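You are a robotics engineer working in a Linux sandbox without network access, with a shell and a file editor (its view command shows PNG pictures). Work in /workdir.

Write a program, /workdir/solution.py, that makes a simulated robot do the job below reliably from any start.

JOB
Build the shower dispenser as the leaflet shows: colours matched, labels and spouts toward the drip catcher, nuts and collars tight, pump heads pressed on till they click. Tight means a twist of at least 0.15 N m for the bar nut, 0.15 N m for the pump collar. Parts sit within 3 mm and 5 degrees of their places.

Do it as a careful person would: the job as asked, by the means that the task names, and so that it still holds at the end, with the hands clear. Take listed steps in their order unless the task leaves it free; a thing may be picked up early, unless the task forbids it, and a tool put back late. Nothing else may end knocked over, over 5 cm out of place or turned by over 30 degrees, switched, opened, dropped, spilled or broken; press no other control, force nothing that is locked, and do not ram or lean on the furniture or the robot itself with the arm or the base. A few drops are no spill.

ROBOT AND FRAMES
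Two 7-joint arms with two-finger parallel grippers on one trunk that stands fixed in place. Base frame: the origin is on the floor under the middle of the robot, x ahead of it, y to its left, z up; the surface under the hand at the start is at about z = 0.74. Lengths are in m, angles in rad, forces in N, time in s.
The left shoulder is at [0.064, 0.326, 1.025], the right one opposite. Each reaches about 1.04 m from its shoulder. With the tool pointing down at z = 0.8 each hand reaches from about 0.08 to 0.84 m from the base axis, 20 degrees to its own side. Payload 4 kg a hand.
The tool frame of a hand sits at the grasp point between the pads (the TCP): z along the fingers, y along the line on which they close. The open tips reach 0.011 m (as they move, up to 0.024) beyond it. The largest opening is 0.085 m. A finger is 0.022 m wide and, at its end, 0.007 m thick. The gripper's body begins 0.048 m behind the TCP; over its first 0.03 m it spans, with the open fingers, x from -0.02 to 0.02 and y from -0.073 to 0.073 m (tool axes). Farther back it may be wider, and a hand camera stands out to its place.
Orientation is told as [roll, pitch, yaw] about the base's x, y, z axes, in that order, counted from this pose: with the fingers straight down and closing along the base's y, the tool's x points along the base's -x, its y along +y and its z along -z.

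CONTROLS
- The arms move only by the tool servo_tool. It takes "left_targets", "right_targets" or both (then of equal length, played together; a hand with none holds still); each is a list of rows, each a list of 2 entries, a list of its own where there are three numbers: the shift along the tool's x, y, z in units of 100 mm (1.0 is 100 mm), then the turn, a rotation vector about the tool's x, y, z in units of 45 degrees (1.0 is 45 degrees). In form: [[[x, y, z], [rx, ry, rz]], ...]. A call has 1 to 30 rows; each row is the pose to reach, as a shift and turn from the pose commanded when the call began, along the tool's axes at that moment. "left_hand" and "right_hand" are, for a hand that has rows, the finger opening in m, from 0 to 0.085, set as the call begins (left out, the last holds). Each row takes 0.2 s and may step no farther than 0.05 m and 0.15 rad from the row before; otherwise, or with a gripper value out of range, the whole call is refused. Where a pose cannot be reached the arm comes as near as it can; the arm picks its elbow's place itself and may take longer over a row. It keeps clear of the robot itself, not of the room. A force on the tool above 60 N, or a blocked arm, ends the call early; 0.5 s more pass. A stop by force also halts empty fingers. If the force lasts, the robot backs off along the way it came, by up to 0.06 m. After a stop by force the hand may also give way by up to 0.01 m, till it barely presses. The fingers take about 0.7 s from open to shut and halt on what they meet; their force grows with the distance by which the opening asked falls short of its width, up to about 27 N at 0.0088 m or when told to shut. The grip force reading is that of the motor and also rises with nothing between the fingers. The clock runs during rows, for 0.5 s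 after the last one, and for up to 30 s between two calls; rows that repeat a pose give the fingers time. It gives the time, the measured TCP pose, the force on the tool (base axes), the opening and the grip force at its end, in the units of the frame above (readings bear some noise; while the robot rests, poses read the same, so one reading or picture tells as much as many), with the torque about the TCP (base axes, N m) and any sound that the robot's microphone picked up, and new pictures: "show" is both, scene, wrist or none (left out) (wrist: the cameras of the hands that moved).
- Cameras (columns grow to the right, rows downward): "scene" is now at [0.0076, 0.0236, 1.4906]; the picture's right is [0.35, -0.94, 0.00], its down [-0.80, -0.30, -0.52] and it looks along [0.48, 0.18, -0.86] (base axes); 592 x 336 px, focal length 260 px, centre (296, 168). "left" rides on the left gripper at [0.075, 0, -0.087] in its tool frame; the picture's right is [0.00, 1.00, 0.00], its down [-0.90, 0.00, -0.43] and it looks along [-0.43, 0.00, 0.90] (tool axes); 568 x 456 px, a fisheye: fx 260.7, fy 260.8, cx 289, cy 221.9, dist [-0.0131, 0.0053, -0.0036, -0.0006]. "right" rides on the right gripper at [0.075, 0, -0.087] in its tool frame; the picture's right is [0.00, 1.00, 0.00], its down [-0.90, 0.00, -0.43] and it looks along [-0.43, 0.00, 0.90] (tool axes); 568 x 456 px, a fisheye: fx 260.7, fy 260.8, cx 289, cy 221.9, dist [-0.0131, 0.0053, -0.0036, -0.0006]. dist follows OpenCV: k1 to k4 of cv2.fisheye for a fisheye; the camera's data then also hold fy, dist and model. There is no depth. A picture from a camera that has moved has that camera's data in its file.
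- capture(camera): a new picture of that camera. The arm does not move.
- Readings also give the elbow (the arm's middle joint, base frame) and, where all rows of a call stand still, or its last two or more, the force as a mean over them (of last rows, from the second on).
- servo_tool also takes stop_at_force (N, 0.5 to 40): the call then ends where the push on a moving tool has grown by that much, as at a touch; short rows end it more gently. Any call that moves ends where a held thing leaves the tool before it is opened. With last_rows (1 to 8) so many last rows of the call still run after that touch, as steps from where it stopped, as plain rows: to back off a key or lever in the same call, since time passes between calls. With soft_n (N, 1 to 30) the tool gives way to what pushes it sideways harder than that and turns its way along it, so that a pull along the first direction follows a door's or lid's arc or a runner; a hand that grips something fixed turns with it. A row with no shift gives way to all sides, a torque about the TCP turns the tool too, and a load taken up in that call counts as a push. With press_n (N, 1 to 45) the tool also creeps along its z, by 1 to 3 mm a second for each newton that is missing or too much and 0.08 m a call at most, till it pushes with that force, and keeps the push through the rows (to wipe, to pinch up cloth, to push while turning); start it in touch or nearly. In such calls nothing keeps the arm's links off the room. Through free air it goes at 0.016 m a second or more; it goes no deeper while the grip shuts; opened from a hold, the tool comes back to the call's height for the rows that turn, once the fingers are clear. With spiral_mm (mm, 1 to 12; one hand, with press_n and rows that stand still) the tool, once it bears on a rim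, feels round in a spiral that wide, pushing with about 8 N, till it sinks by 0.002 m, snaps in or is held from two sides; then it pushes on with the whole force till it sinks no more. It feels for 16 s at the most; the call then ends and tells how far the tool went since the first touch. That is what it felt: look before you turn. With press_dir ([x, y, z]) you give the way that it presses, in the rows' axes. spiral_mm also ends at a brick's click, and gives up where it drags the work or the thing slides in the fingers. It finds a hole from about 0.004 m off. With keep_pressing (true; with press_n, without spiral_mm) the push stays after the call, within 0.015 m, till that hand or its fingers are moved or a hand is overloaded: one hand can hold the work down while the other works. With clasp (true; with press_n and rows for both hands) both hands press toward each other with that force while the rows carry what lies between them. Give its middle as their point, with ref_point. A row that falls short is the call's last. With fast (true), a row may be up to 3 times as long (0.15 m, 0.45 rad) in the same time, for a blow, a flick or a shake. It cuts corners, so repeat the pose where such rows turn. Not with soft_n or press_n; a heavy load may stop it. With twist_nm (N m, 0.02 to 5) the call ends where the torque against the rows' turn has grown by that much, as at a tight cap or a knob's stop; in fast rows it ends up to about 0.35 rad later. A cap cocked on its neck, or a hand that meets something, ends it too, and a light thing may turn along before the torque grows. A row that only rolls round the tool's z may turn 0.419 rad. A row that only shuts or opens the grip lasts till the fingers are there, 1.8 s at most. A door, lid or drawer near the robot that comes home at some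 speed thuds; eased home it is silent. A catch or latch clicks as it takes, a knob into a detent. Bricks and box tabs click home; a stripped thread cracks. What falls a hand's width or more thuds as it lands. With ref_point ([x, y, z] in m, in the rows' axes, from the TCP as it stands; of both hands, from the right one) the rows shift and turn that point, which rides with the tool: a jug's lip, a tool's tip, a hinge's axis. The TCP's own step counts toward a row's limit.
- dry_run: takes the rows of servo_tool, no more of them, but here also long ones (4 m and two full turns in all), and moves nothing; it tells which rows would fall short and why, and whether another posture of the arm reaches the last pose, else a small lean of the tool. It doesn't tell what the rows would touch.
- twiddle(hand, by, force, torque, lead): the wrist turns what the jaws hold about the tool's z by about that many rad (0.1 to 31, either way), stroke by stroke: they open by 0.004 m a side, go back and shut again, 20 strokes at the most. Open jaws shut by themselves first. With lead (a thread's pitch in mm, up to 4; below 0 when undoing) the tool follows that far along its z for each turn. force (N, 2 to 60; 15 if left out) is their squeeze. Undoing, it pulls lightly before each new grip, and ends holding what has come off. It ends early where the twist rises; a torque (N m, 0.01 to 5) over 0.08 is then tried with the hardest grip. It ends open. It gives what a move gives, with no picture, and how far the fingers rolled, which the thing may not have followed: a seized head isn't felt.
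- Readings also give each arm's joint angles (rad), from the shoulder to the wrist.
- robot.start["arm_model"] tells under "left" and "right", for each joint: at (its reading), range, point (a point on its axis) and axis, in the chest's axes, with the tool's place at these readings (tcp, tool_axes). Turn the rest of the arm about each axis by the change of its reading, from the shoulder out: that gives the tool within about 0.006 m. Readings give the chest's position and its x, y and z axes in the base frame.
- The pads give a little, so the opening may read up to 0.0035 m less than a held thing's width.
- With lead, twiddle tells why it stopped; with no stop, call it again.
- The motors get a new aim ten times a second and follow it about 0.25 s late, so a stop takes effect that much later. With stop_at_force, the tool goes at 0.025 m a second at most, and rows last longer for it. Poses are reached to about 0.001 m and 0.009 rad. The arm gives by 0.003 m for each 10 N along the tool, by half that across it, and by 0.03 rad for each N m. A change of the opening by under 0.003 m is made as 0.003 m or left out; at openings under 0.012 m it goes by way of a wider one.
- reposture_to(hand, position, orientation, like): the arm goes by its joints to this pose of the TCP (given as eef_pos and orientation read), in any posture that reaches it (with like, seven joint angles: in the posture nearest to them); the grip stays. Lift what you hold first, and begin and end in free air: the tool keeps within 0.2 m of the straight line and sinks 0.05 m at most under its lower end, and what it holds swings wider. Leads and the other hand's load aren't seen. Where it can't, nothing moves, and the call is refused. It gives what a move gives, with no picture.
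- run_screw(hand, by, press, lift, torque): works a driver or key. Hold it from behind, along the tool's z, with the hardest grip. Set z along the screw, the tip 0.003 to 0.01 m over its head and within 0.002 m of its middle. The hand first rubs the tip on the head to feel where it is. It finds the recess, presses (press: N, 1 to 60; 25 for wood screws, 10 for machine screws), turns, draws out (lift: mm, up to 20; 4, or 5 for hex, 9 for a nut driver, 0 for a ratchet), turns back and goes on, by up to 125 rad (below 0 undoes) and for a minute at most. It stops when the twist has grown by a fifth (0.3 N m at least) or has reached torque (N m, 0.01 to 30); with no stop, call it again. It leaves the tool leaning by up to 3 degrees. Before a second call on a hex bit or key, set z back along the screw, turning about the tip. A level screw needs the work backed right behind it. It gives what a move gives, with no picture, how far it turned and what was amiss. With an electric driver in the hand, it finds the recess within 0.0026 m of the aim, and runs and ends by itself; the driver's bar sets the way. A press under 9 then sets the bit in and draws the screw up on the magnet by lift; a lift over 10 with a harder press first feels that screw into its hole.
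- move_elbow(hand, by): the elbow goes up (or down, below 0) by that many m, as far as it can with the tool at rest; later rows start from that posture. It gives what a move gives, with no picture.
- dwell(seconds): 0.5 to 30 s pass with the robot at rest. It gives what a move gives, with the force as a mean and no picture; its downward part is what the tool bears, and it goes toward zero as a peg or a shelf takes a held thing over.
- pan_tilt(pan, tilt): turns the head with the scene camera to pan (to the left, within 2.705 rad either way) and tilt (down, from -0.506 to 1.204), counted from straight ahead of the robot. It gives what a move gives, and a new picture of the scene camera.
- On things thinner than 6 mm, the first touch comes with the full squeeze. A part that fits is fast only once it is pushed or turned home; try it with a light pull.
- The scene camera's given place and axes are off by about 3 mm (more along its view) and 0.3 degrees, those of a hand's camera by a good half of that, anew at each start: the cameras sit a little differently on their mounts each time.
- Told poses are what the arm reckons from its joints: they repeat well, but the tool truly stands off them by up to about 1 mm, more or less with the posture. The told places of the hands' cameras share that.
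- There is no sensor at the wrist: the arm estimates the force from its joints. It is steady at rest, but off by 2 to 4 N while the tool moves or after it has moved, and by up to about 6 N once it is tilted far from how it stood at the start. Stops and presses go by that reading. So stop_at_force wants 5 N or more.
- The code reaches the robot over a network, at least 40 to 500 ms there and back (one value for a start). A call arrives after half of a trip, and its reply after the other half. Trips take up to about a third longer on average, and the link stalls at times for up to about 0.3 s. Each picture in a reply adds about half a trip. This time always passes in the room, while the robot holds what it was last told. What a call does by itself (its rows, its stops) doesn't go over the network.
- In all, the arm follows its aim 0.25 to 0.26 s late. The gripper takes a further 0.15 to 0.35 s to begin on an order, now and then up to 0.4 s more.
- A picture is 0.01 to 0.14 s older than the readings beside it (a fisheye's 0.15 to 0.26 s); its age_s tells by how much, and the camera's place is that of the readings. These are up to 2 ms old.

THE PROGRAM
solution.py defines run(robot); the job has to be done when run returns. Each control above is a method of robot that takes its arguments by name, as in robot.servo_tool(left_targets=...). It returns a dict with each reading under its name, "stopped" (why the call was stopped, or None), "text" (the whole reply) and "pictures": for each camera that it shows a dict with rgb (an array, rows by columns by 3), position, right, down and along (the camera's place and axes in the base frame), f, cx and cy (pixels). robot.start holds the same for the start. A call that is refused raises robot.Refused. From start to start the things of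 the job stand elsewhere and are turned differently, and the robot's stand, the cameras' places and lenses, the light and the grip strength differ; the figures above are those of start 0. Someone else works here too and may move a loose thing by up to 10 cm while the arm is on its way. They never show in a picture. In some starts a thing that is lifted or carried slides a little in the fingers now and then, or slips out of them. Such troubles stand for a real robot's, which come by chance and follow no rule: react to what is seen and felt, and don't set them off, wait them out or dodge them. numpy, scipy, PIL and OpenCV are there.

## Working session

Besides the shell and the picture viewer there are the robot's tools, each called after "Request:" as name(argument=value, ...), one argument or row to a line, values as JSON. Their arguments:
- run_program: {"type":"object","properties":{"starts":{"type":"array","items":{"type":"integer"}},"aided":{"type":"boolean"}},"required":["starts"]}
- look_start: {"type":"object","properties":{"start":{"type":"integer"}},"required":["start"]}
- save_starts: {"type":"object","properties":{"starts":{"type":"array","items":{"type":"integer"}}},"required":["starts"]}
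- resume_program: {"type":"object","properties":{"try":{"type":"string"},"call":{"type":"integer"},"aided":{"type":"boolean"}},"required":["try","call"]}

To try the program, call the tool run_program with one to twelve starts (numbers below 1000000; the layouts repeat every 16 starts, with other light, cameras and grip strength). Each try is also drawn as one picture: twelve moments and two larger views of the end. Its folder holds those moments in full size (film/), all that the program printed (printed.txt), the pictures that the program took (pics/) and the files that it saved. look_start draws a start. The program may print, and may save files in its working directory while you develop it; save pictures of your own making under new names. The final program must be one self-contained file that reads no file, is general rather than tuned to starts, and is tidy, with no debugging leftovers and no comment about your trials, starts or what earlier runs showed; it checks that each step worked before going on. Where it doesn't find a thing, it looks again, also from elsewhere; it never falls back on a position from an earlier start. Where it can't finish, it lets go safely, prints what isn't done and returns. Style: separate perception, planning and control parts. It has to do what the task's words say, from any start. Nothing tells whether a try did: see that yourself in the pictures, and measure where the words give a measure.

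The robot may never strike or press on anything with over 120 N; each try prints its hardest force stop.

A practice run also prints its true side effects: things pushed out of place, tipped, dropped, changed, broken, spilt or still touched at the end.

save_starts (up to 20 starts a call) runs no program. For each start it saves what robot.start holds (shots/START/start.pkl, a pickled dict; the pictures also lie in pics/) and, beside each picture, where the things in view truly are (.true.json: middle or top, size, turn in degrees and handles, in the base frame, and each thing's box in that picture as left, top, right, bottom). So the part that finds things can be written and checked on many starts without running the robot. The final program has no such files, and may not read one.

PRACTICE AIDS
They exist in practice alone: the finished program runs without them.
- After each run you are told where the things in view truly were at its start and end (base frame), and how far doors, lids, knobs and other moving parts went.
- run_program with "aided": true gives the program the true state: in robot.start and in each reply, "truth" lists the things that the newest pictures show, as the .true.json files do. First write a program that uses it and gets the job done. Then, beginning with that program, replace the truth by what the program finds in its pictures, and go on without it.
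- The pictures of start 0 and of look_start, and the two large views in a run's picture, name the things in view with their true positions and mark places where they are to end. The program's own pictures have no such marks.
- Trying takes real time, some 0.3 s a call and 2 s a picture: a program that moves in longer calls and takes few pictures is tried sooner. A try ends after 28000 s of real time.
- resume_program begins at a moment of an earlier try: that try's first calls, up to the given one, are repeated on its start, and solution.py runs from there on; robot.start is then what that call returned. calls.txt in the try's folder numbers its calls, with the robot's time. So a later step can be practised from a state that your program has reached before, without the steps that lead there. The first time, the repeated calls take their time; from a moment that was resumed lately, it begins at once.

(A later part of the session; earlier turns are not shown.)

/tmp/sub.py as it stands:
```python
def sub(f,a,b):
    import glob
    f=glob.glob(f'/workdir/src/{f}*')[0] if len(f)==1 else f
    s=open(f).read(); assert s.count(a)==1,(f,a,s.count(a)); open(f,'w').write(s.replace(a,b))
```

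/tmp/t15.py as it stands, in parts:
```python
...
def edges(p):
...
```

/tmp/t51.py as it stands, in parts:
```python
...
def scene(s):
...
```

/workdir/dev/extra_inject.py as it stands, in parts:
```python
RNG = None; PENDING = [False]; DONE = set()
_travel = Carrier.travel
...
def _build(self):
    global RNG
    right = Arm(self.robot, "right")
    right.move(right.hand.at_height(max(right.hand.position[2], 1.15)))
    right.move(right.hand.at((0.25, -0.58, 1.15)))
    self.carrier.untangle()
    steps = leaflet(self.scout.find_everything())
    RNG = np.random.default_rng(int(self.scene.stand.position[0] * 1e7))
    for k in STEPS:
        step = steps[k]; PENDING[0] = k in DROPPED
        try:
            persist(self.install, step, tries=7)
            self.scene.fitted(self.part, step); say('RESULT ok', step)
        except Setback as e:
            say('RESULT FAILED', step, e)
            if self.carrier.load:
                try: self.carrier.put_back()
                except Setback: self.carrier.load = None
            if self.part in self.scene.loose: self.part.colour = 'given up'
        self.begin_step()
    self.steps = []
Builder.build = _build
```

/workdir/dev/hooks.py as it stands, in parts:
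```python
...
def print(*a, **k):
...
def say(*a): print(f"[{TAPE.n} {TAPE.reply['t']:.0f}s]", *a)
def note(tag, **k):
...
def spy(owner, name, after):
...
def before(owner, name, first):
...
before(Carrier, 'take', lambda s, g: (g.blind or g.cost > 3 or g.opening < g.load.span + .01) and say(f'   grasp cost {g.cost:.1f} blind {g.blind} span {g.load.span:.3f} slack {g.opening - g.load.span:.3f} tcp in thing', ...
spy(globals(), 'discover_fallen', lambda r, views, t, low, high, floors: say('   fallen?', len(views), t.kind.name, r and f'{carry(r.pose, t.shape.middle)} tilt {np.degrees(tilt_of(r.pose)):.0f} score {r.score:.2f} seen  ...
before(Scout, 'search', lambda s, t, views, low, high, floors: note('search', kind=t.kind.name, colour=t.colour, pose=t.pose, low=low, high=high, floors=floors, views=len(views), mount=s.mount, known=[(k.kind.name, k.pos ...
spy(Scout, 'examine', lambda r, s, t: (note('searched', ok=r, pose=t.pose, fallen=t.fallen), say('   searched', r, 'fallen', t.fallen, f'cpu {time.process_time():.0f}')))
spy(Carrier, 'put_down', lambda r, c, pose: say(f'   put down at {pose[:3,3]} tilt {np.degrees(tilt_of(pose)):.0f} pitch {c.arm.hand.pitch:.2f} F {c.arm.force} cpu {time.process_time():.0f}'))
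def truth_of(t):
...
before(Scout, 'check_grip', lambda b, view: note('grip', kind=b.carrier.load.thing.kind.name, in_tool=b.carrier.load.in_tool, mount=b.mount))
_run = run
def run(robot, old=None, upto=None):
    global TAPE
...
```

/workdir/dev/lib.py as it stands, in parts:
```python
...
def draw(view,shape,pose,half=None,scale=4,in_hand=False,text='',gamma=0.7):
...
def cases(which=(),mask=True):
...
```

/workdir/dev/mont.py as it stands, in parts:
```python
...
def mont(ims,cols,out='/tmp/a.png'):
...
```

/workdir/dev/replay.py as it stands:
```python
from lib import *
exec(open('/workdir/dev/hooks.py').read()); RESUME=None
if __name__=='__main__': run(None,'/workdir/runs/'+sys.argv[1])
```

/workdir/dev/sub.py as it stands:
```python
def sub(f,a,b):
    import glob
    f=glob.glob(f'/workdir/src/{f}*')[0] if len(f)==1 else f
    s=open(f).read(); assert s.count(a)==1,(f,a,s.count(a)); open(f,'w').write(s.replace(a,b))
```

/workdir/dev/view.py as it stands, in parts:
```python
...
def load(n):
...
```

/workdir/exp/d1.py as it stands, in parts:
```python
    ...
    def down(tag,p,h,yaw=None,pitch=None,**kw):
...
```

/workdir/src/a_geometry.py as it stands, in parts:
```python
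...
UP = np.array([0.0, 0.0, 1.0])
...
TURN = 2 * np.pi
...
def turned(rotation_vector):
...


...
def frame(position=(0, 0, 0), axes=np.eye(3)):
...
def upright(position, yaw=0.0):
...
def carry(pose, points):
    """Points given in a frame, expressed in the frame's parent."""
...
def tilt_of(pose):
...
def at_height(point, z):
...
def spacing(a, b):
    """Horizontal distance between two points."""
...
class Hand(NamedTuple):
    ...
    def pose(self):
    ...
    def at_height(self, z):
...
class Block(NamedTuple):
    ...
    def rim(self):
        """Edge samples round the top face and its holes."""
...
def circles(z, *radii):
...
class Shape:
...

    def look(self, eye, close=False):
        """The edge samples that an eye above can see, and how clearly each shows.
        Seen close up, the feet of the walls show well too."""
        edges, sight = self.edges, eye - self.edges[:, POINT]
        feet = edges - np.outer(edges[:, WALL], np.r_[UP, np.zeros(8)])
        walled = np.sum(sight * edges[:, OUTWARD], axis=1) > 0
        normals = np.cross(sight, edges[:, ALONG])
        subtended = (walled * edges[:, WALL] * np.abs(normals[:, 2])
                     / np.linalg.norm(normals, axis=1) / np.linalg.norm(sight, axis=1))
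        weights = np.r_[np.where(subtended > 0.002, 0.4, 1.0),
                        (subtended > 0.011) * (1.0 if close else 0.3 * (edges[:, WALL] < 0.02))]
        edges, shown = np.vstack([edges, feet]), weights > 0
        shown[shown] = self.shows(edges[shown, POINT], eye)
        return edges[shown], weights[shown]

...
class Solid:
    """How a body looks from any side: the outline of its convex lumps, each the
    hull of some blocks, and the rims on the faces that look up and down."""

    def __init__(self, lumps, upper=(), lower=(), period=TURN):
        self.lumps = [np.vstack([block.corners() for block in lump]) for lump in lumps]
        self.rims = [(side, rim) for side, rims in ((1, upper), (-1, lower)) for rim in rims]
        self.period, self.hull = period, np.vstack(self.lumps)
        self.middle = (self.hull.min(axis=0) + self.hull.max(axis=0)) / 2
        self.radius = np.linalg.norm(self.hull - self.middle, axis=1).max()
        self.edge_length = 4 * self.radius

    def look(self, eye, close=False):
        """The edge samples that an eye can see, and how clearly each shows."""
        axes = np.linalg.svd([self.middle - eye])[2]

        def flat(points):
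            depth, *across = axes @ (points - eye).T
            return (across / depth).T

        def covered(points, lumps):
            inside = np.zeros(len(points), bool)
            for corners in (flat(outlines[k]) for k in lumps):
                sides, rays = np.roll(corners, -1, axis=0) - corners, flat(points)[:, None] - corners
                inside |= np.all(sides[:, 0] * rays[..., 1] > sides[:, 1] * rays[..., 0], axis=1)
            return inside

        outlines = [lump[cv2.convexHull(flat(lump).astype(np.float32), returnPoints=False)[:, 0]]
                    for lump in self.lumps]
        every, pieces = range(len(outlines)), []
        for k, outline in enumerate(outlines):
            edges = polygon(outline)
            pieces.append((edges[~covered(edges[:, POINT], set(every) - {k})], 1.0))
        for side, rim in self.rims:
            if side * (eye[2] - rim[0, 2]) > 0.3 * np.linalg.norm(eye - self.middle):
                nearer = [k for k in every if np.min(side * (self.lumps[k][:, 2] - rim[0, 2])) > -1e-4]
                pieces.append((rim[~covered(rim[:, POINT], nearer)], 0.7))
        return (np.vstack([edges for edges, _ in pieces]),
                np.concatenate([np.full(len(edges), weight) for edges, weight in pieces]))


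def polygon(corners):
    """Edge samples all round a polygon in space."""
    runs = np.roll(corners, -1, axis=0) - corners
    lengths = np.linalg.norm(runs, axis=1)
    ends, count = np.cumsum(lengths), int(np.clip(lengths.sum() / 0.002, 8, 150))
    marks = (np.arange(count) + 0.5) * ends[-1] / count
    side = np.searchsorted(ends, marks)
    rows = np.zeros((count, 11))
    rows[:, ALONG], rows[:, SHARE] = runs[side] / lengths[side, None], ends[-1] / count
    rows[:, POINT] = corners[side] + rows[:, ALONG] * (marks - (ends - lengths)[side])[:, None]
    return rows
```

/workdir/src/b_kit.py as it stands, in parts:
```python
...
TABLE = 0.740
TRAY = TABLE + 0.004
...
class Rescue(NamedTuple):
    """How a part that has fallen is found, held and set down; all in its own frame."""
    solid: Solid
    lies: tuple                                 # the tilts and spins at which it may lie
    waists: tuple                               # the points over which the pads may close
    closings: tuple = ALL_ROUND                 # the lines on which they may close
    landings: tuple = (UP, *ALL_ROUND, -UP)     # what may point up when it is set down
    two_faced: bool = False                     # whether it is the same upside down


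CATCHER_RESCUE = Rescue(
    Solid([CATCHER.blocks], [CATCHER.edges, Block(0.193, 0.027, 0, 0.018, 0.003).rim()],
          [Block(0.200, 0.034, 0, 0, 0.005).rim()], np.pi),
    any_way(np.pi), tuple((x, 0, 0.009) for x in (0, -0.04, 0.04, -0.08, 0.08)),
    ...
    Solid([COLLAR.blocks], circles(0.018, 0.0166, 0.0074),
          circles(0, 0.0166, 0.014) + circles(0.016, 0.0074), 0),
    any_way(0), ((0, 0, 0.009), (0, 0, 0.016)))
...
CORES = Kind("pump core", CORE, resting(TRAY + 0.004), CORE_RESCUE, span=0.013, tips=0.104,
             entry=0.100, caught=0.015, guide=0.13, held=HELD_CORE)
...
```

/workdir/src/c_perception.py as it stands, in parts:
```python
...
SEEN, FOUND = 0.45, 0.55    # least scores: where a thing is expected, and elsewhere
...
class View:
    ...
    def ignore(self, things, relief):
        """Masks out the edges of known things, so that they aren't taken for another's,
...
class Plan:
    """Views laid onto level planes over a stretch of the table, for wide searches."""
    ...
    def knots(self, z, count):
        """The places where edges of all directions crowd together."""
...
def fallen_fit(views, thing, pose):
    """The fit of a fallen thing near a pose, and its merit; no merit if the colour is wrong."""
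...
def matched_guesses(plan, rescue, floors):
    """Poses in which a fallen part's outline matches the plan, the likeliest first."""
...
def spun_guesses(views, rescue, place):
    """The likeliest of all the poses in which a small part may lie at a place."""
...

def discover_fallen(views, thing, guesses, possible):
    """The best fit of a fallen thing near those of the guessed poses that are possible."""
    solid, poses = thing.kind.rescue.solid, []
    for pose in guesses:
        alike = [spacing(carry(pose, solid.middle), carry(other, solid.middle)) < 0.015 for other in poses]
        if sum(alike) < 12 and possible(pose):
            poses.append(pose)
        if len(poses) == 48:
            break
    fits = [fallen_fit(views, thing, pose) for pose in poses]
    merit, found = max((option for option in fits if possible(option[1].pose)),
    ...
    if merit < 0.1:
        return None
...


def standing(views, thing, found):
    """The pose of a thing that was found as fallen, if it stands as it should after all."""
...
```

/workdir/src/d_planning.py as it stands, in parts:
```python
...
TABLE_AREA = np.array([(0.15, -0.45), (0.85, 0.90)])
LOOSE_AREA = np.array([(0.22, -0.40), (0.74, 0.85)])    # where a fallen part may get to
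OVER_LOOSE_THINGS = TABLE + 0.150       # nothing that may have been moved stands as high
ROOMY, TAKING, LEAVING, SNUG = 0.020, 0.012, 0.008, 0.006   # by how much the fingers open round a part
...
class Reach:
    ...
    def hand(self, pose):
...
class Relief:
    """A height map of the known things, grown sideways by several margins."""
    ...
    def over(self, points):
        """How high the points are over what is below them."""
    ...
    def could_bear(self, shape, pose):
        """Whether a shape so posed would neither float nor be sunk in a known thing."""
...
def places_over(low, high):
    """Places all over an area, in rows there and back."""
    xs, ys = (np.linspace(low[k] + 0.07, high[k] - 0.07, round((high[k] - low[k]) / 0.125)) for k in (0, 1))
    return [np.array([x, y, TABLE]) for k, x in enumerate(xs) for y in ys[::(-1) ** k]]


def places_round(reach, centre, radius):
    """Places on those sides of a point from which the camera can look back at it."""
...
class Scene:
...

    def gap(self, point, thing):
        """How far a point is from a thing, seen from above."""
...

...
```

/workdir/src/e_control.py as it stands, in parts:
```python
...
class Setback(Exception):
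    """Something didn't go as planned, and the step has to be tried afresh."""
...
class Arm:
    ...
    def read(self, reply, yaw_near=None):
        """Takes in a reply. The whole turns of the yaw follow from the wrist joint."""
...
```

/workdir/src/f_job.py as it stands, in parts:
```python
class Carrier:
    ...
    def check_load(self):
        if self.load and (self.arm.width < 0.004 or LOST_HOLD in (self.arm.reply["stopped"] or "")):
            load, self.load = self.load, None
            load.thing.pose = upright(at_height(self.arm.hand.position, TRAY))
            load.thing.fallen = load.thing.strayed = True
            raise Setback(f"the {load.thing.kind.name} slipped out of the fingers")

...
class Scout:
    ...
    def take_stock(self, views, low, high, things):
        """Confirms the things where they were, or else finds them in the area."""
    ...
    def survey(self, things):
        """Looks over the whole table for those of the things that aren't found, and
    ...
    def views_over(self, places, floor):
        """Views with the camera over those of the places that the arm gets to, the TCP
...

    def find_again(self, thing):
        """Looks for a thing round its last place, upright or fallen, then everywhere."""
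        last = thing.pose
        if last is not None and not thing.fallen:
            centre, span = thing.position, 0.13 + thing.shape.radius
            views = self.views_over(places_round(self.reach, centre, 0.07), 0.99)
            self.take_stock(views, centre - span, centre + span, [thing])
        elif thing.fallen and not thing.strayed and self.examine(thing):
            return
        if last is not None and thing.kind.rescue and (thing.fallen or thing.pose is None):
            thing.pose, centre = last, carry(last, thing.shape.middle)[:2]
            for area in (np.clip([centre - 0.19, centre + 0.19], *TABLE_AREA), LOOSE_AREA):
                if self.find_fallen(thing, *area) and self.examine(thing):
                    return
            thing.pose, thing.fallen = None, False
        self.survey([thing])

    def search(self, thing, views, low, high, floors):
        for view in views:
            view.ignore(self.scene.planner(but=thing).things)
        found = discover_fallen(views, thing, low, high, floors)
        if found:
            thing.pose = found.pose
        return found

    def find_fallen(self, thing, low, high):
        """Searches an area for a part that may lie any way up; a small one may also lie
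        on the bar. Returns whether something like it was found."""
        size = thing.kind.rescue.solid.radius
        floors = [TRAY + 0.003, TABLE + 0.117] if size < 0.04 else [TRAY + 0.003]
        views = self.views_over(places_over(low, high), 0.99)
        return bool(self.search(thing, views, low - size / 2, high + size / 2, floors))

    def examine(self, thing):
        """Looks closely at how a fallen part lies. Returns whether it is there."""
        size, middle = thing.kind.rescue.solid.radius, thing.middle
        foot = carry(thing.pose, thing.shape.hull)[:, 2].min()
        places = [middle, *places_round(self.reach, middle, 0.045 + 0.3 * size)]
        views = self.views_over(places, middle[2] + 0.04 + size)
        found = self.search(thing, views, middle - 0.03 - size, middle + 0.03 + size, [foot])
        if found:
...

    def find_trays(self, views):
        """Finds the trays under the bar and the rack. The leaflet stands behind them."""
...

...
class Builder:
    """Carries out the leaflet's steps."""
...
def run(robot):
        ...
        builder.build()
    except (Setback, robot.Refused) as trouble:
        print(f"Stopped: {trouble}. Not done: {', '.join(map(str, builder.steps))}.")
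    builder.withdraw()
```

View /tmp/a.png

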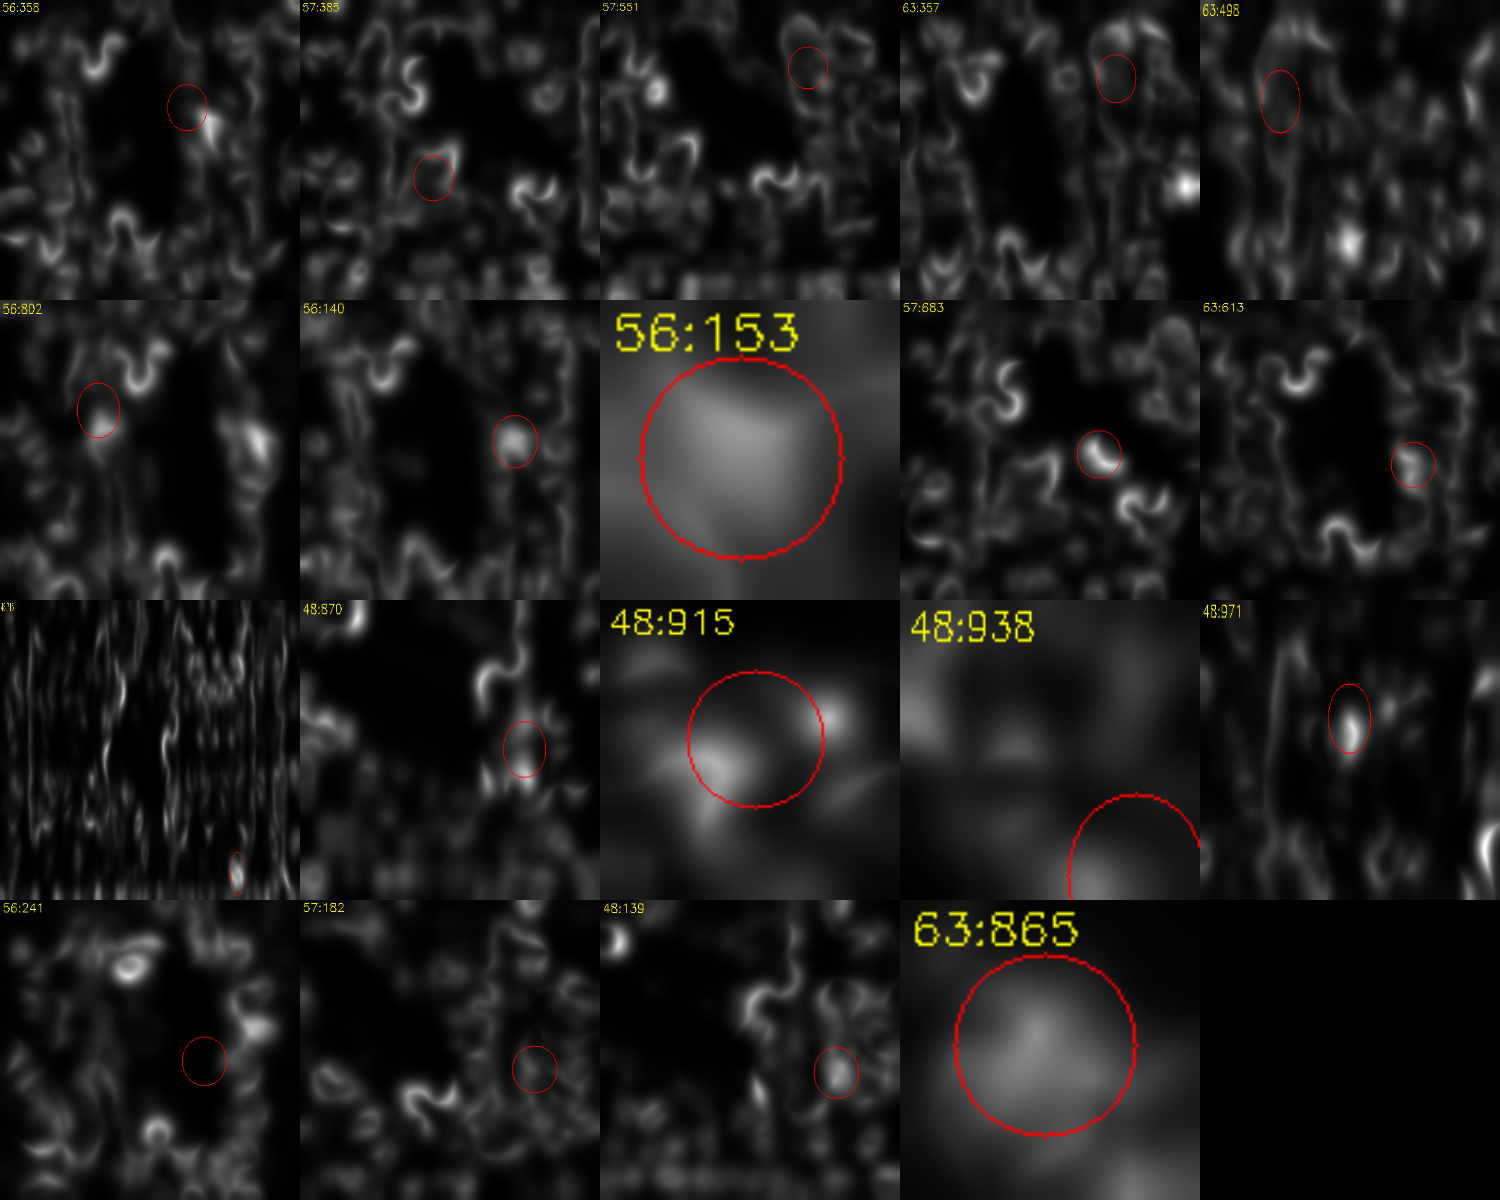

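```bash
cd /workdir && cat > /tmp/t64.py <<'E'
from lib import *
src=open('/workdir/src/a_geometry.py').read()
import textwrap
i=src.index('    def look(self, eye, close=False):\n        """The edge samples that an eye can see'); j=src.index('def polygon')
C=list(cases(['63:806','63:865','63:923','63:695','48:788','48:730']))
P={}
for name,V,t,known,a,p in C:
    relief=Relief(known)
    for v in V: v.ignore(known,relief)
    sol=t.kind.rescue.solid
    G=[g for g in spun_guesses(V,t.kind.rescue,np.array([*p,TRAY if p[0]>.3 else TABLE]))]
    P[name]=max((fallen_fit(V,t,g) for g in G),key=lambda x:x[0])[1].pose
ims=[]
for thr in (0.3,0.2,0.12):
    ns={}; exec(textwrap.dedent(src[i:j]).replace('> 0.3 *',f'> {thr} *'),globals(),ns); Solid.look=ns['look']
    for name,V,t,known,a,p in C:
        sol=t.kind.rescue.solid; pose=P[name]; r=[]
        for q in (pose,pose@frame(2*sol.middle,turned([np.pi,0,0]))):
            f=fallen_fit(V,t,q)[1]; r.append(f'{f.score:.3f} {f.seen:.2f} {(f.score-.4)*f.seen:.2f}')
        print(thr,name,r)
        if thr==.2:
            for v in V: ims.append(cv2.resize(draw(v,sol,pose,scale=5,text=name),(240,240),interpolation=cv2.INTER_AREA))
__import__('mont').mont(ims,8)
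E
dev/py /tmp/t64.py
```

```text
0.3 48:730 ['0.632 2.28 0.53', '0.624 2.28 0.51']
0.3 63:806 ['0.537 1.85 0.25', '0.533 1.85 0.25']
0.3 63:865 ['0.543 1.85 0.26', '0.501 2.28 0.23']
0.3 63:923 ['0.583 1.85 0.34', '0.578 1.85 0.33']
0.3 48:788 ['0.643 1.85 0.45', '0.601 2.28 0.46']
0.3 63:695 ['0.639 2.28 0.55', '0.635 2.28 0.54']
0.2 48:730 ['0.584 4.06 0.75', '0.614 4.06 0.87']
0.2 63:806 ['0.463 2.28 0.14', '0.496 2.28 0.22']
0.2 63:865 ['0.506 2.28 0.24', '0.460 4.06 0.24']
0.2 63:923 ['0.508 2.28 0.25', '0.517 3.25 0.38']
0.2 48:788 ['0.615 3.25 0.70', '0.562 4.06 0.66']
0.2 63:695 ['0.611 4.06 0.86', '0.584 4.06 0.75']
0.12 48:730 ['0.584 4.06 0.75', '0.614 4.06 0.87']
0.12 63:806 ['0.505 4.06 0.43', '0.512 4.06 0.46']
0.12 63:865 ['0.505 4.06 0.42', '0.481 4.06 0.33']
0.12 63:923 ['0.526 4.06 0.51', '0.540 4.06 0.57']
0.12 48:788 ['0.580 3.25 0.58', '0.562 4.06 0.66']
0.12 63:695 ['0.611 4.06 0.86', '0.584 4.06 0.75']
```

View /tmp/a.png

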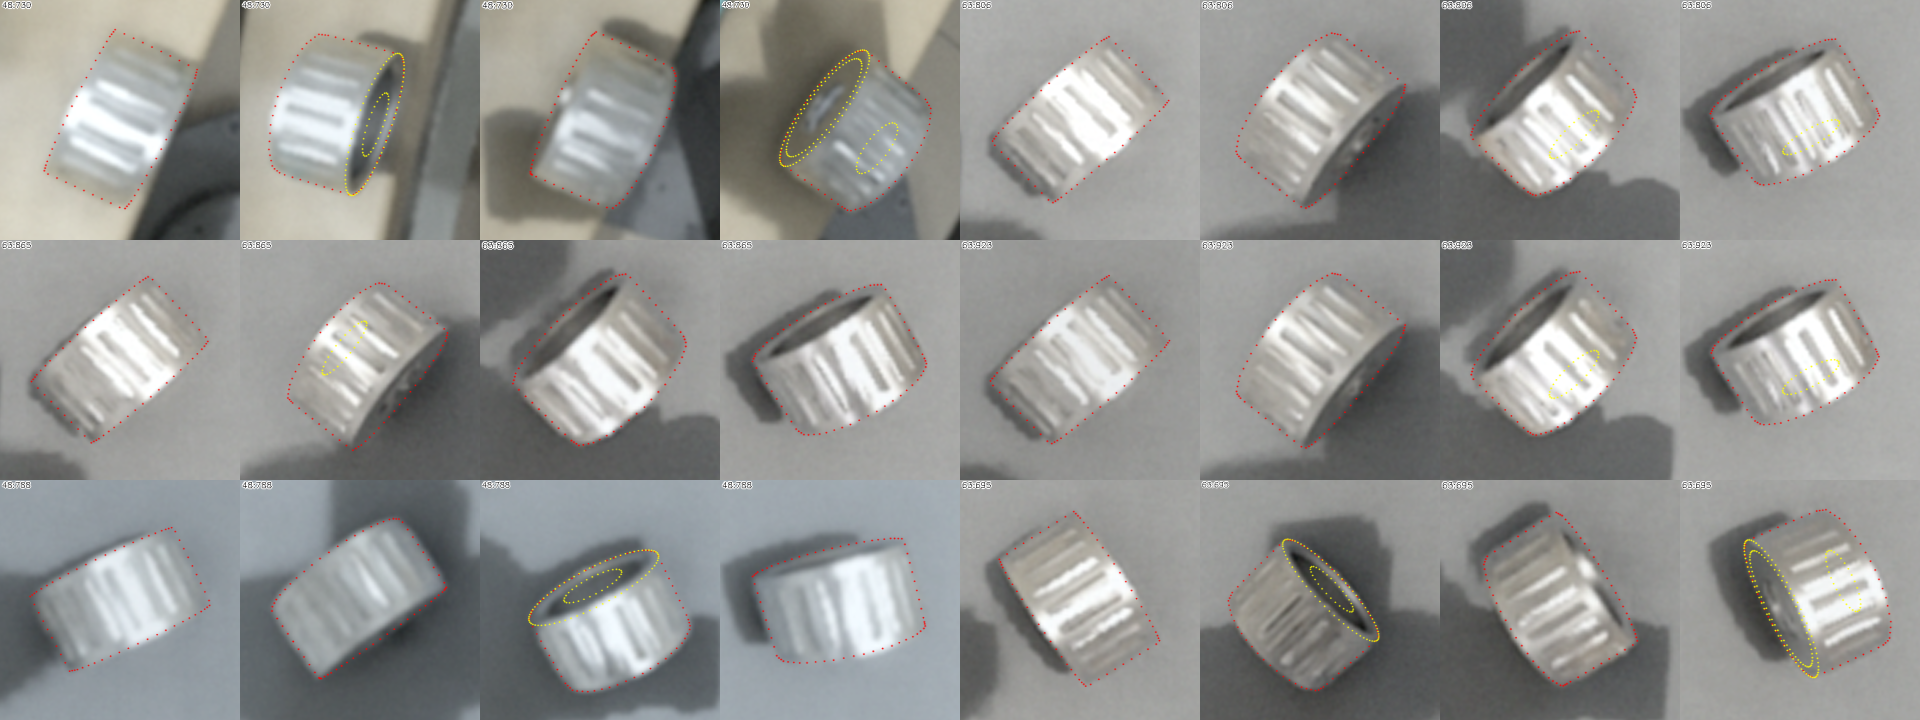

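```bash
cd /workdir && cat > /tmp/e4.py <<'E'
from sub import sub
sub('a','''    hull of some blocks, and the rims on the faces that look up and down."""

    def __init__(self, lumps, upper=(), lower=(), period=TURN):
        self.lumps = [np.vstack([block.corners() for block in lump]) for lump in lumps]
        self.rims = [(side, rim) for side, rims in ((1, upper), (-1, lower)) for rim in rims]
''','''    hull of some blocks, the rims on the faces that look up and down, and those
    that show only from straight below."""

    def __init__(self, lumps, upper=(), lower=(), period=TURN, sunken=()):
        self.lumps = [np.vstack([block.corners() for block in lump]) for lump in lumps]
        self.rims = [(side, steep, rim) for side, steep, rims
                     in ((1, 0.2, upper), (-1, 0.2, lower), (-1, 0.8, sunken)) for rim in rims]
''')
sub('a','''        for side, rim in self.rims:
            if side * (eye[2] - rim[0, 2]) > 0.3 * np''','''        for side, steep, rim in self.rims:
            if side * (eye[2] - rim[0, 2]) > steep * np''')
sub('b','circles(0, 0.0166, 0.014) + circles(0.016, 0.0074), 0),','circles(0, 0.0166, 0.014), 0, sunken=circles(0.016, 0.0074)),')
s=open('/workdir/src/c_perception.py').read()
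i=s.index('def discover_fallen('); j=s.index('def standing(')
s=s[:i]+'''def fallen_guesses(views, rescue, area, floors, relief, knots):
    """Poses in which a fallen part may lie in an area. A small part is also tried
    every way round at so many knots of unknown edges."""
    plan, poses = Plan(views, *area, cell=0.002, steep=5, faint=10), []
    for place in plan.knots(floors[0] + 0.006, knots) if rescue.small else ():
        poses += spun_guesses(views, rescue, place - UP * relief.over(place[None]))
    return poses + matched_guesses(plan, rescue, floors)


def discover_fallen(views, thing, guesses, possible):
    """The good fits of a fallen thing near the guessed poses, as far as they are
    possible: one for each place, the best first."""
    solid = thing.kind.rescue.solid

    def crowd(pose, poses, within):
        return sum(spacing(carry(pose, solid.middle), carry(other, solid.middle)) < within
                   for other in poses)

    poses, best = [], []
    for pose in guesses:
        if len(poses) < 56 and crowd(pose, poses, 0.015) < 24 and possible(pose):
            poses.append(pose)
    for merit, found in sorted((fallen_fit(views, thing, pose) for pose in poses),
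                               key=lambda option: -option[0]):
        if merit > 0.1 and possible(found.pose) and not crowd(found.pose, [b.pose for b in best], 0.03):
            best.append(found)
    return best


def right_way_up(views, thing, found):
    """The fit itself or its mirror image. In doubt, a part lies as it was set down."""
    def merit(way):
        as_set_down = 0 if thing.strayed else way.pose[:3, 2] @ thing.pose[:3, 2]
        return way.pose[2, 2] if rescue.two_faced else (way.score - 0.4) * way.seen + 0.15 * as_set_down

    rescue = thing.kind.rescue
    flipped = found.pose @ frame(2 * rescue.solid.middle, turned([np.pi, 0, 0]))
    return max(found, fallen_fit(views, thing, flipped)[1], key=merit)


'''+s[j:]
open('/workdir/src/c_perception.py','w').write(s)
sub('b','''    two_faced: bool = False                     # whether it is the same upside down
''','''    two_faced: bool = False                     # whether it is the same upside down

    @property
    def small(self):
        return self.solid.radius < 0.04
''')
s=open('/workdir/src/f_job.py').read() if False else None
import glob
f=[g for g in glob.glob('/workdir/src/*.py') if 'def find_again' in open(g).read()][0]; print(f)
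s=open(f).read(); i=s.index('    def find_again('); j=s.index('    def find_trays(')
s=s[:i]+'''    def find_again(self, thing):
        """Looks for a thing round its last place, upright or fallen, then everywhere."""
        last = thing.pose
        if last is not None and not thing.fallen:
            centre, span = thing.position, 0.13 + thing.shape.radius
            views = self.views_over(places_round(self.reach, centre, 0.07), 0.99)
            self.take_stock(views, centre - span, centre + span, [thing])
        elif thing.fallen and not thing.strayed and self.examine(thing):
            return
        if last is not None and thing.kind.rescue and (thing.fallen or thing.pose is None):
            centre, bounds = carry(last, thing.shape.middle)[:2], self.scene.bounds()
            thing.strayed = True
            for area in (np.clip([centre - 0.19, centre + 0.19], *bounds), bounds):
                if self.find_fallen(thing, area):
                    return
            thing.pose, thing.fallen = None, False
        try:
            self.survey([thing])
        except Impasse:
            thing.pose = last
            raise

    def search(self, thing, views, area, floors, knots, guesses=()):
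        """The fits of a fallen part among the known things, the best first."""
        planner, rescue = self.scene.planner(but=thing), thing.kind.rescue

        def possible(pose):
            return (carry(pose, rescue.solid.middle)[0] < self.reach.back
                    and planner.relief.could_bear(thing.shape, pose))

        for view in views:
            view.ignore(planner.things, planner.relief)
        guesses = [*guesses, *fallen_guesses(views, rescue, area, floors, planner.relief, knots)]
        return discover_fallen(views, thing, guesses, possible)

    def find_fallen(self, thing, area):
        """Searches an area for a part that may lie any way up; a small one may also lie
        on the bar. Returns whether it was found."""
        rescue, thing.pose = thing.kind.rescue, None
        floors = [TRAY + 0.003, TABLE + 0.117] if rescue.small else [TRAY + 0.003]
        views, margin = self.views_over(places_over(*area), 0.99), rescue.solid.radius / 2
        for found in self.search(thing, views, area + [[-margin], [margin]], floors, 2 + len(views) // 3)[:3]:
            thing.pose = found.pose
            if self.examine(thing):
                return True
        return False

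    def examine(self, thing):
        """Looks closely at how a fallen part lies. Returns whether it is there."""
        size, middle = thing.kind.rescue.solid.radius, thing.middle
        foot = carry(thing.pose, thing.shape.hull)[:, 2].min()
        places = [middle, *places_round(self.reach, middle, 0.06 + 0.2 * size)]
        views = self.views_over(places, middle[2] + 0.04 + size)
        nearby = [frame((x, y, 0)) @ thing.pose for x, y in product((0, -0.006, 0.006), repeat=2)]
        fits = self.search(thing, views, (middle - 0.03 - size, middle + 0.03 + size), [foot], 2, nearby)
        if not fits or (thing.strayed and fits[0].score < SEEN + 0.03):
            return False
        found = right_way_up(views, thing, fits[0])
        level = standing(views, thing, found)
        thing.pose, thing.fallen = (found.pose, True) if level is None else (level, False)
        thing.strayed = False
        return True

'''+s[j:]
open(f,'w').write(s)
sub('d','''LOOSE_AREA = np.array([(0.22, -0.40), (0.74, 0.85)])    # where a fallen part may get to
''','')
sub('d','''    def gap(self, point, thing):''','''    def bounds(self):
        """The stretch of the table on which a fallen part may come to lie."""
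        corners = np.vstack([carry(thing.pose, thing.shape.hull) for thing in self.planner().things
                             if not thing.kind.rescue])
        low, high = corners[:, :2].min(axis=0), corners[:, :2].max(axis=0)
        return np.clip([low - (0.09, 0.15), high + (0.03, 0.15)], *TABLE_AREA)

    def gap(self, point, thing):''')
sub('d','''round((high[k] - low[k]) / 0.125)) for k in (0, 1))''','''int(0.5 + (high[k] - low[k]) / 0.125) or 1)
              for k in (0, 1))''')
sub('e','''            load, self.load = self.load, None
            load.thing.pose = upright(at_height(self.arm.hand.position, TRAY))
            load.thing.fallen = load.thing.strayed = True
            raise Setback(f"the {load.thing.kind.name} slipped out of the fingers")''','''            thing, home, here, self.load = self.load.thing, self.load.home, self.arm.hand.position, None
            if thing.kind is CORES and home is not None and spacing(here, home[:3, 3]) < 0.03:
                thing.pose = home       # it may have slid back into the rack
            else:
                thing.pose, thing.fallen, thing.strayed = upright(at_height(here, TRAY)), True, True
            raise Setback(f"the {thing.kind.name} slipped out of the fingers")''')
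sub('f','''    except (Setback, robot.Refused) as trouble:
        print(f"Stopped''','''    except Exception as trouble:
        print(f"Stopped''')
sub('dev/hooks.py',"""spy(globals(), 'discover_fallen', lambda r, views, t, low, high, floors: say('   fallen?', len(views), t.kind.name, r and f'{carry(r.pose, t.shape.middle)} tilt {np.degrees(tilt_of(r.pose)):.0f} score {r.score:.2f} seen {r.seen:.2f}', truth_of(t)))
before(Scout, 'search', lambda s, t, views, low, high, floors: note('search', kind=t.kind.name, colour=t.colour, pose=t.pose, low=low, high=high,""","""spy(globals(), 'discover_fallen', lambda rr, views, t, *a: say('   fallen?', len(views), t.kind.name, [f'{carry(r.pose, t.shape.middle).round(3)} tilt {np.degrees(tilt_of(r.pose)):.0f} score {r.score:.2f} seen {r.seen:.2f}' for r in rr[:2]], truth_of(t)))
before(Scout, 'search', lambda s, t, views, area, floors, *a: note('search', kind=t.kind.name, colour=t.colour, pose=t.pose, low=area[0], high=area[1],""")
sub('dev/hooks.py',"""say('   searched', r, 'fallen', t.fallen,""","""say('   searched', r, 'fallen', t.fallen, f'tilt {np.degrees(tilt_of(t.pose)):.0f}',""")
sub('dev/hooks.py',"""_run = run
""","""_build0 = Builder.build
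def _guard(self):
    try: Builder.build0(self)
    except (Setback, self.robot.Refused): raise
    except Exception as e: print('CRASH', repr(e)[:150], [(f.name, f.lineno) for f in traceback.extract_tb(e.__traceback__) if f.name != 'outer'][-4:]); raise
Builder.build0, Builder.build = _build0, _guard
_run = run
""")
sub('dev/extra_inject.py','Builder.build = _build','Builder.build0 = _build')
sub('dev/extra_inject.py',"self.part.colour = 'given up'","self.part.kind = dataclasses.replace(self.part.kind)")
sub('dev/extra_inject.py',"RNG = None;","import dataclasses\nRNG = None;")
E
dev/py /tmp/e4.py; sed -n '/\[96[0-9] /,/\[1030/p' runs/028_start63/log.txt | cut -c1-170 | head -50; python3 dev/tape.py 028_start63 972 984; python3 dev/tape.py 028_start57 34 46; sed -n 1,14p runs/028_start57/log.txt | cut -c1-200
```

```text
/workdir/src/f_job.py
[963 2976s]    measured [1.  0.1 0.1] [0. 0. 0.] score 0.73 seen 1.00
[963 2976s]    sits True [-0.9 -0.2  6.1] [ 0.   0.  -0.1]
[968 3075s]    ~ twiddle None the twist at the wrist rose to the torque asked for
[968 3075s]    screwed (18.744999999999997, True) [0.4876 0.2182 0.8952]
[971 3079s]    measured [-0.4 -0.5  0. ] [0. 0. 0.] score 0.66 seen 1.00
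[971 3079s] RESULT ok collar
[971 3079s] STEP pump head -0.072 cpu 427
[977 3097s]    at [ 0.5851 -0.0374  0.744 ] yaw -95 tilt 3 free z 0.7452 score 0.54
Trying again: the fingers were held up beside the pump head.
[980 3102s] STEP pump head -0.072 cpu 428
[985 3116s]    at [ 0.5852 -0.0375  0.744 ] yaw -94 tilt 3 free z 0.7444 score 0.52
Trying again: the fingers were held up beside the pump head.
[988 3121s] STEP pump head -0.072 cpu 429
[993 3137s]    at [ 0.5851 -0.0374  0.744 ] yaw -94 tilt 3 free z 0.7452 score 0.52
Trying again: the fingers were held up beside the pump head.
[996 3142s] STEP pump head -0.072 cpu 431
[1001 3157s]    at [ 0.5852 -0.0373  0.744 ] yaw -94 tilt 3 free z 0.7454 score 0.52
[1001 3157s]    grasp cost 3.1 blind False span 0.025 slack 0.012 tcp in thing [ 0.   0.  34.5]
Trying again: the fingers were held up beside the pump head.
[1003 3160s] STEP pump head -0.072 cpu 432
[1008 3175s]    at [ 0.5851 -0.0373  0.744 ] yaw -94 tilt 3 free z 0.7455 score 0.52
[1008 3175s]    grasp cost 4.1 blind False span 0.025 slack 0.012 tcp in thing [ 0.   0.  34.5]
Trying again: the fingers were held up beside the pump head.
[1011 3180s] STEP pump head -0.072 cpu 434
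[1016 3194s]    at [ 0.5848 -0.0375  0.744 ] yaw -94 tilt 3 free z 0.7444 score 0.52
[1016 3194s]    grasp cost 5.1 blind False span 0.025 slack 0.012 tcp in thing [ 0.   0.  34.5]
Trying again: the fingers were held up beside the pump head.
[1019 3199s] STEP pump head -0.072 cpu 434
[1025 3213s]    at [ 0.5848 -0.0374  0.744 ] yaw -95 tilt 3 free z 0.7438 score 0.43
[1025 3213s]    grasp cost 5.9 blind False span 0.025 slack 0.012 tcp in thing [ 1.6  2.3 35.2]
[1028 3219s]    picked w 0.0247 yaw-mid -0.07 pitch 0.19 roll -0.03 dev [0.  0.3 0.2]
[1030 3222s] DROP pump head share 0.09 at [ 0.5875 -0.0027  0.9434]
972 3083.7 servo 16 left_h=0.037 [0.5259 0.0053 0.9435] [-0.    2.53] w 0.0365 F [1.4 4.3 1.6]  
973 3086.0 servo 8 stop_a=6.000 [0.5261 0.0059 0.9129] [-0.    2.54] w 0.0365 F [0.3 1.8 1.8]  
974 3087.4 servo 3 show=wrist [0.526  0.0058 0.9133] [-0.    2.54] w 0.0365 F [0.3 1.8 1.8]  
975 3089.5 servo 5 left_h=0.037 [ 0.5834 -0.037   0.9133] [0.09 3.07] w 0.0365 F [0.  2.8 1.1]  
976 3095.8 servo 28 stop_a=6.000 [ 0.5828 -0.0376  0.8038] [0.09 3.07] w 0.0365 F [0.5 1.8 1.6]  
977 3097.1 servo 3 show=wrist [ 0.5828 -0.0375  0.8042] [0.09 3.07] w 0.0365 F [0.5 1.7 1.6]  
978 3098.2 servo 1 [ 0.583  -0.0374  0.8047] [0.05 3.06] w 0.0365 F [1.1 2.  0.3]  
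979 3100.8 servo 7 stop_a=6.000 [ 0.5843 -0.0375  0.7836] [0.06 3.07] w 0.0365 F [0.3 2.2 0.5]  row 7 : the force on the tool changed by as much
980 3102.0 servo 2 stop_a=6.000 [ 0.5854 -0.0375  0.7827] [0.06 3.07] w 0.0365 F [-0.3  3.8  5.8]  
981 3104.4 servo 4 [ 0.5835 -0.0375  0.9137] [0.04 3.07] w 0.0365 F [0.7 2.6 1.7]  
982 3106.4 servo 7 show=wrist left_h=0.037 [0.5237 0.0056 0.9132] [0.   2.53] w 0.0365 F [0.6 1.6 1. ]  
983 3108.7 servo 5 left_h=0.037 [ 0.5833 -0.0369  0.9126] [0.07 3.07] w 0.0365 F [0.3 3.1 1.3]  
984 3115.0 servo 28 stop_a=6.000 [ 0.5828 -0.0379  0.8029] [0.07 3.07] w 0.0365 F [1.5 3.1 2.9]  
34 136.6 servo 5 show=wrist [0.3218 0.5765 0.9894] [ 0.   -2.39] w 0.0464 F [ 0.9 -1.1  0.8]  
35 139.1 servo 5 show=wrist left_h=0.046 [0.3642 0.5051 0.9113] [ 0.   -2.62] w 0.0464 F [-0.2 -0.9 -0.1]  
36 144.7 servo 15 left_h=0.054 [0.4292 0.4539 0.9146] [ 0.87 -1.57] w 0.0543 F [-0.4  0.7  0.1]  
37 149.3 servo 20 stop_a=6.000 [0.4296 0.4539 0.8359] [ 0.87 -1.57] w 0.0543 F [1.  1.  2.3]  
38 152.4 servo 12 stop_a=6.000 [0.4296 0.4543 0.7886] [ 0.87 -1.57] w 0.0543 F [-1.3  0.8  2.7]  
39 153.6 servo 3 show=wrist [0.4296 0.4542 0.7887] [ 0.87 -1.57] w 0.0543 F [-1.4  1.   2.6]  
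40 154.6 servo 1 [0.4295 0.4542 0.7886] [ 0.87 -1.57] w 0.0543 F [-1.5  1.1  2.6]  
41 156.4 servo 6 stop_a=6.000 [0.4293 0.4538 0.7679] [ 0.87 -1.57] w 0.0543 F [-0.6  0.5  1. ]  
42 158.6 servo 5 left_h=0.000 [0.4299 0.454  0.7679] [ 0.87 -1.57] w 0.0338 F [-0.1  0.8  0.5]  
43 160.6 servo 4 [0.4285 0.4538 0.914 ] [ 0.87 -1.57] w 0.0338 F [-0.9  1.   1.1]  
44 165.7 servo 12 [0.4061 0.5901 0.9148] [ 0.86 -2.22] w 0.0338 F [0.9 0.4 0.2]  
45 169.7 servo 7 [0.3729 0.7793 0.9157] [0.87 3.14] w 0.0338 F [2.2 0.2 0.3]  
46 174.3 servo 20 stop_a=6.000 [0.3718 0.7808 0.8368] [0.87 3.14] w 0.0338 F [0.7 1.9 2.1]  
[24 81s] mount [ 0.4 -0.5  2.2 -0.9  3.4 -1.4] stand [0.4697 0.2497 0.74  ] -128.0
[24 81s] STEP drip catcher 0 cpu 41
[29 127s]    not sighted drip catcher 0.23 0.78
Trying again: the drip catcher isn't where it was.
[29 127s] STEP drip catcher 0 cpu 42
[31 131s]    not sighted drip catcher 0.32 1.00
[34 137s]    not sighted drip catcher 0.34 0.75
[34 137s]    found drip catcher  [0.429  0.5429 0.7442] 90 0 0.90
[39 154s]    at [0.4293 0.543  0.744 ] yaw 90 tilt 0 free z 0.7432 score 0.94
[39 154s]    grasp cost 13.4 blind False span 0.034 slack 0.020 tcp in thing [-89.3  -0.   23.9]
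[42 159s]    picked w 0.0338 yaw-mid 1.25 pitch 0.87 roll -0.00 dev [0.4 0.3 0. ]
Trying again: the arm fell short.
[44 166s] STEP drip catcher 0 cpu 47
[50 183s]    put down at [0.4601 0.7799 0.741 ] tilt 0 pitch 0.87 F [0.2 0.5 0.6] cpu 47Traceback (most recent call last):
  File "/tmp/e4.py", line 151, in <module>
    sub('e','''            load, self.load = self.load, None
    ~~~^^^^^^^^^^^^^^^^^^^^^^^^^^^^^^^^^^^^^^^^^^^^^^^^^^^^^
                load.thing.pose = upright(at_height(self.arm.hand.position, TRAY))
                ^^^^^^^^^^^^^^^^^^^^^^^^^^^^^^^^^^^^^^^^^^^^^^^^^^^^^^^^^^^^^^^^^^
    ...<5 lines>...
                    thing.pose, thing.fallen, thing.strayed = upright(at_height(here, TRAY)), True, True
                    ^^^^^^^^^^^^^^^^^^^^^^^^^^^^^^^^^^^^^^^^^^^^^^^^^^^^^^^^^^^^^^^^^^^^^^^^^^^^^^^^^^^^
                raise Setback(f"the {thing.kind.name} slipped out of the fingers")''')
                ^^^^^^^^^^^^^^^^^^^^^^^^^^^^^^^^^^^^^^^^^^^^^^^^^^^^^^^^^^^^^^^^^^^^^^
  File "/tmp/sub.py", line 4, in sub
    s=open(f).read(); assert s.count(a)==1,(f,a,s.count(a)); open(f,'w').write(s.replace(a,b))
                             ^^^^^^^^^^^^^
AssertionError: ('/workdir/src/e_control.py', '            load, self.load = self.load, None\n            load.thing.pose = upright(at_height(self.arm.hand.position, TRAY))\n            load.thing.fallen = load.thing.strayed = True\n            raise Setback(f"the {load.thing.kind.name} slipped out of the fingers")', 0)
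```

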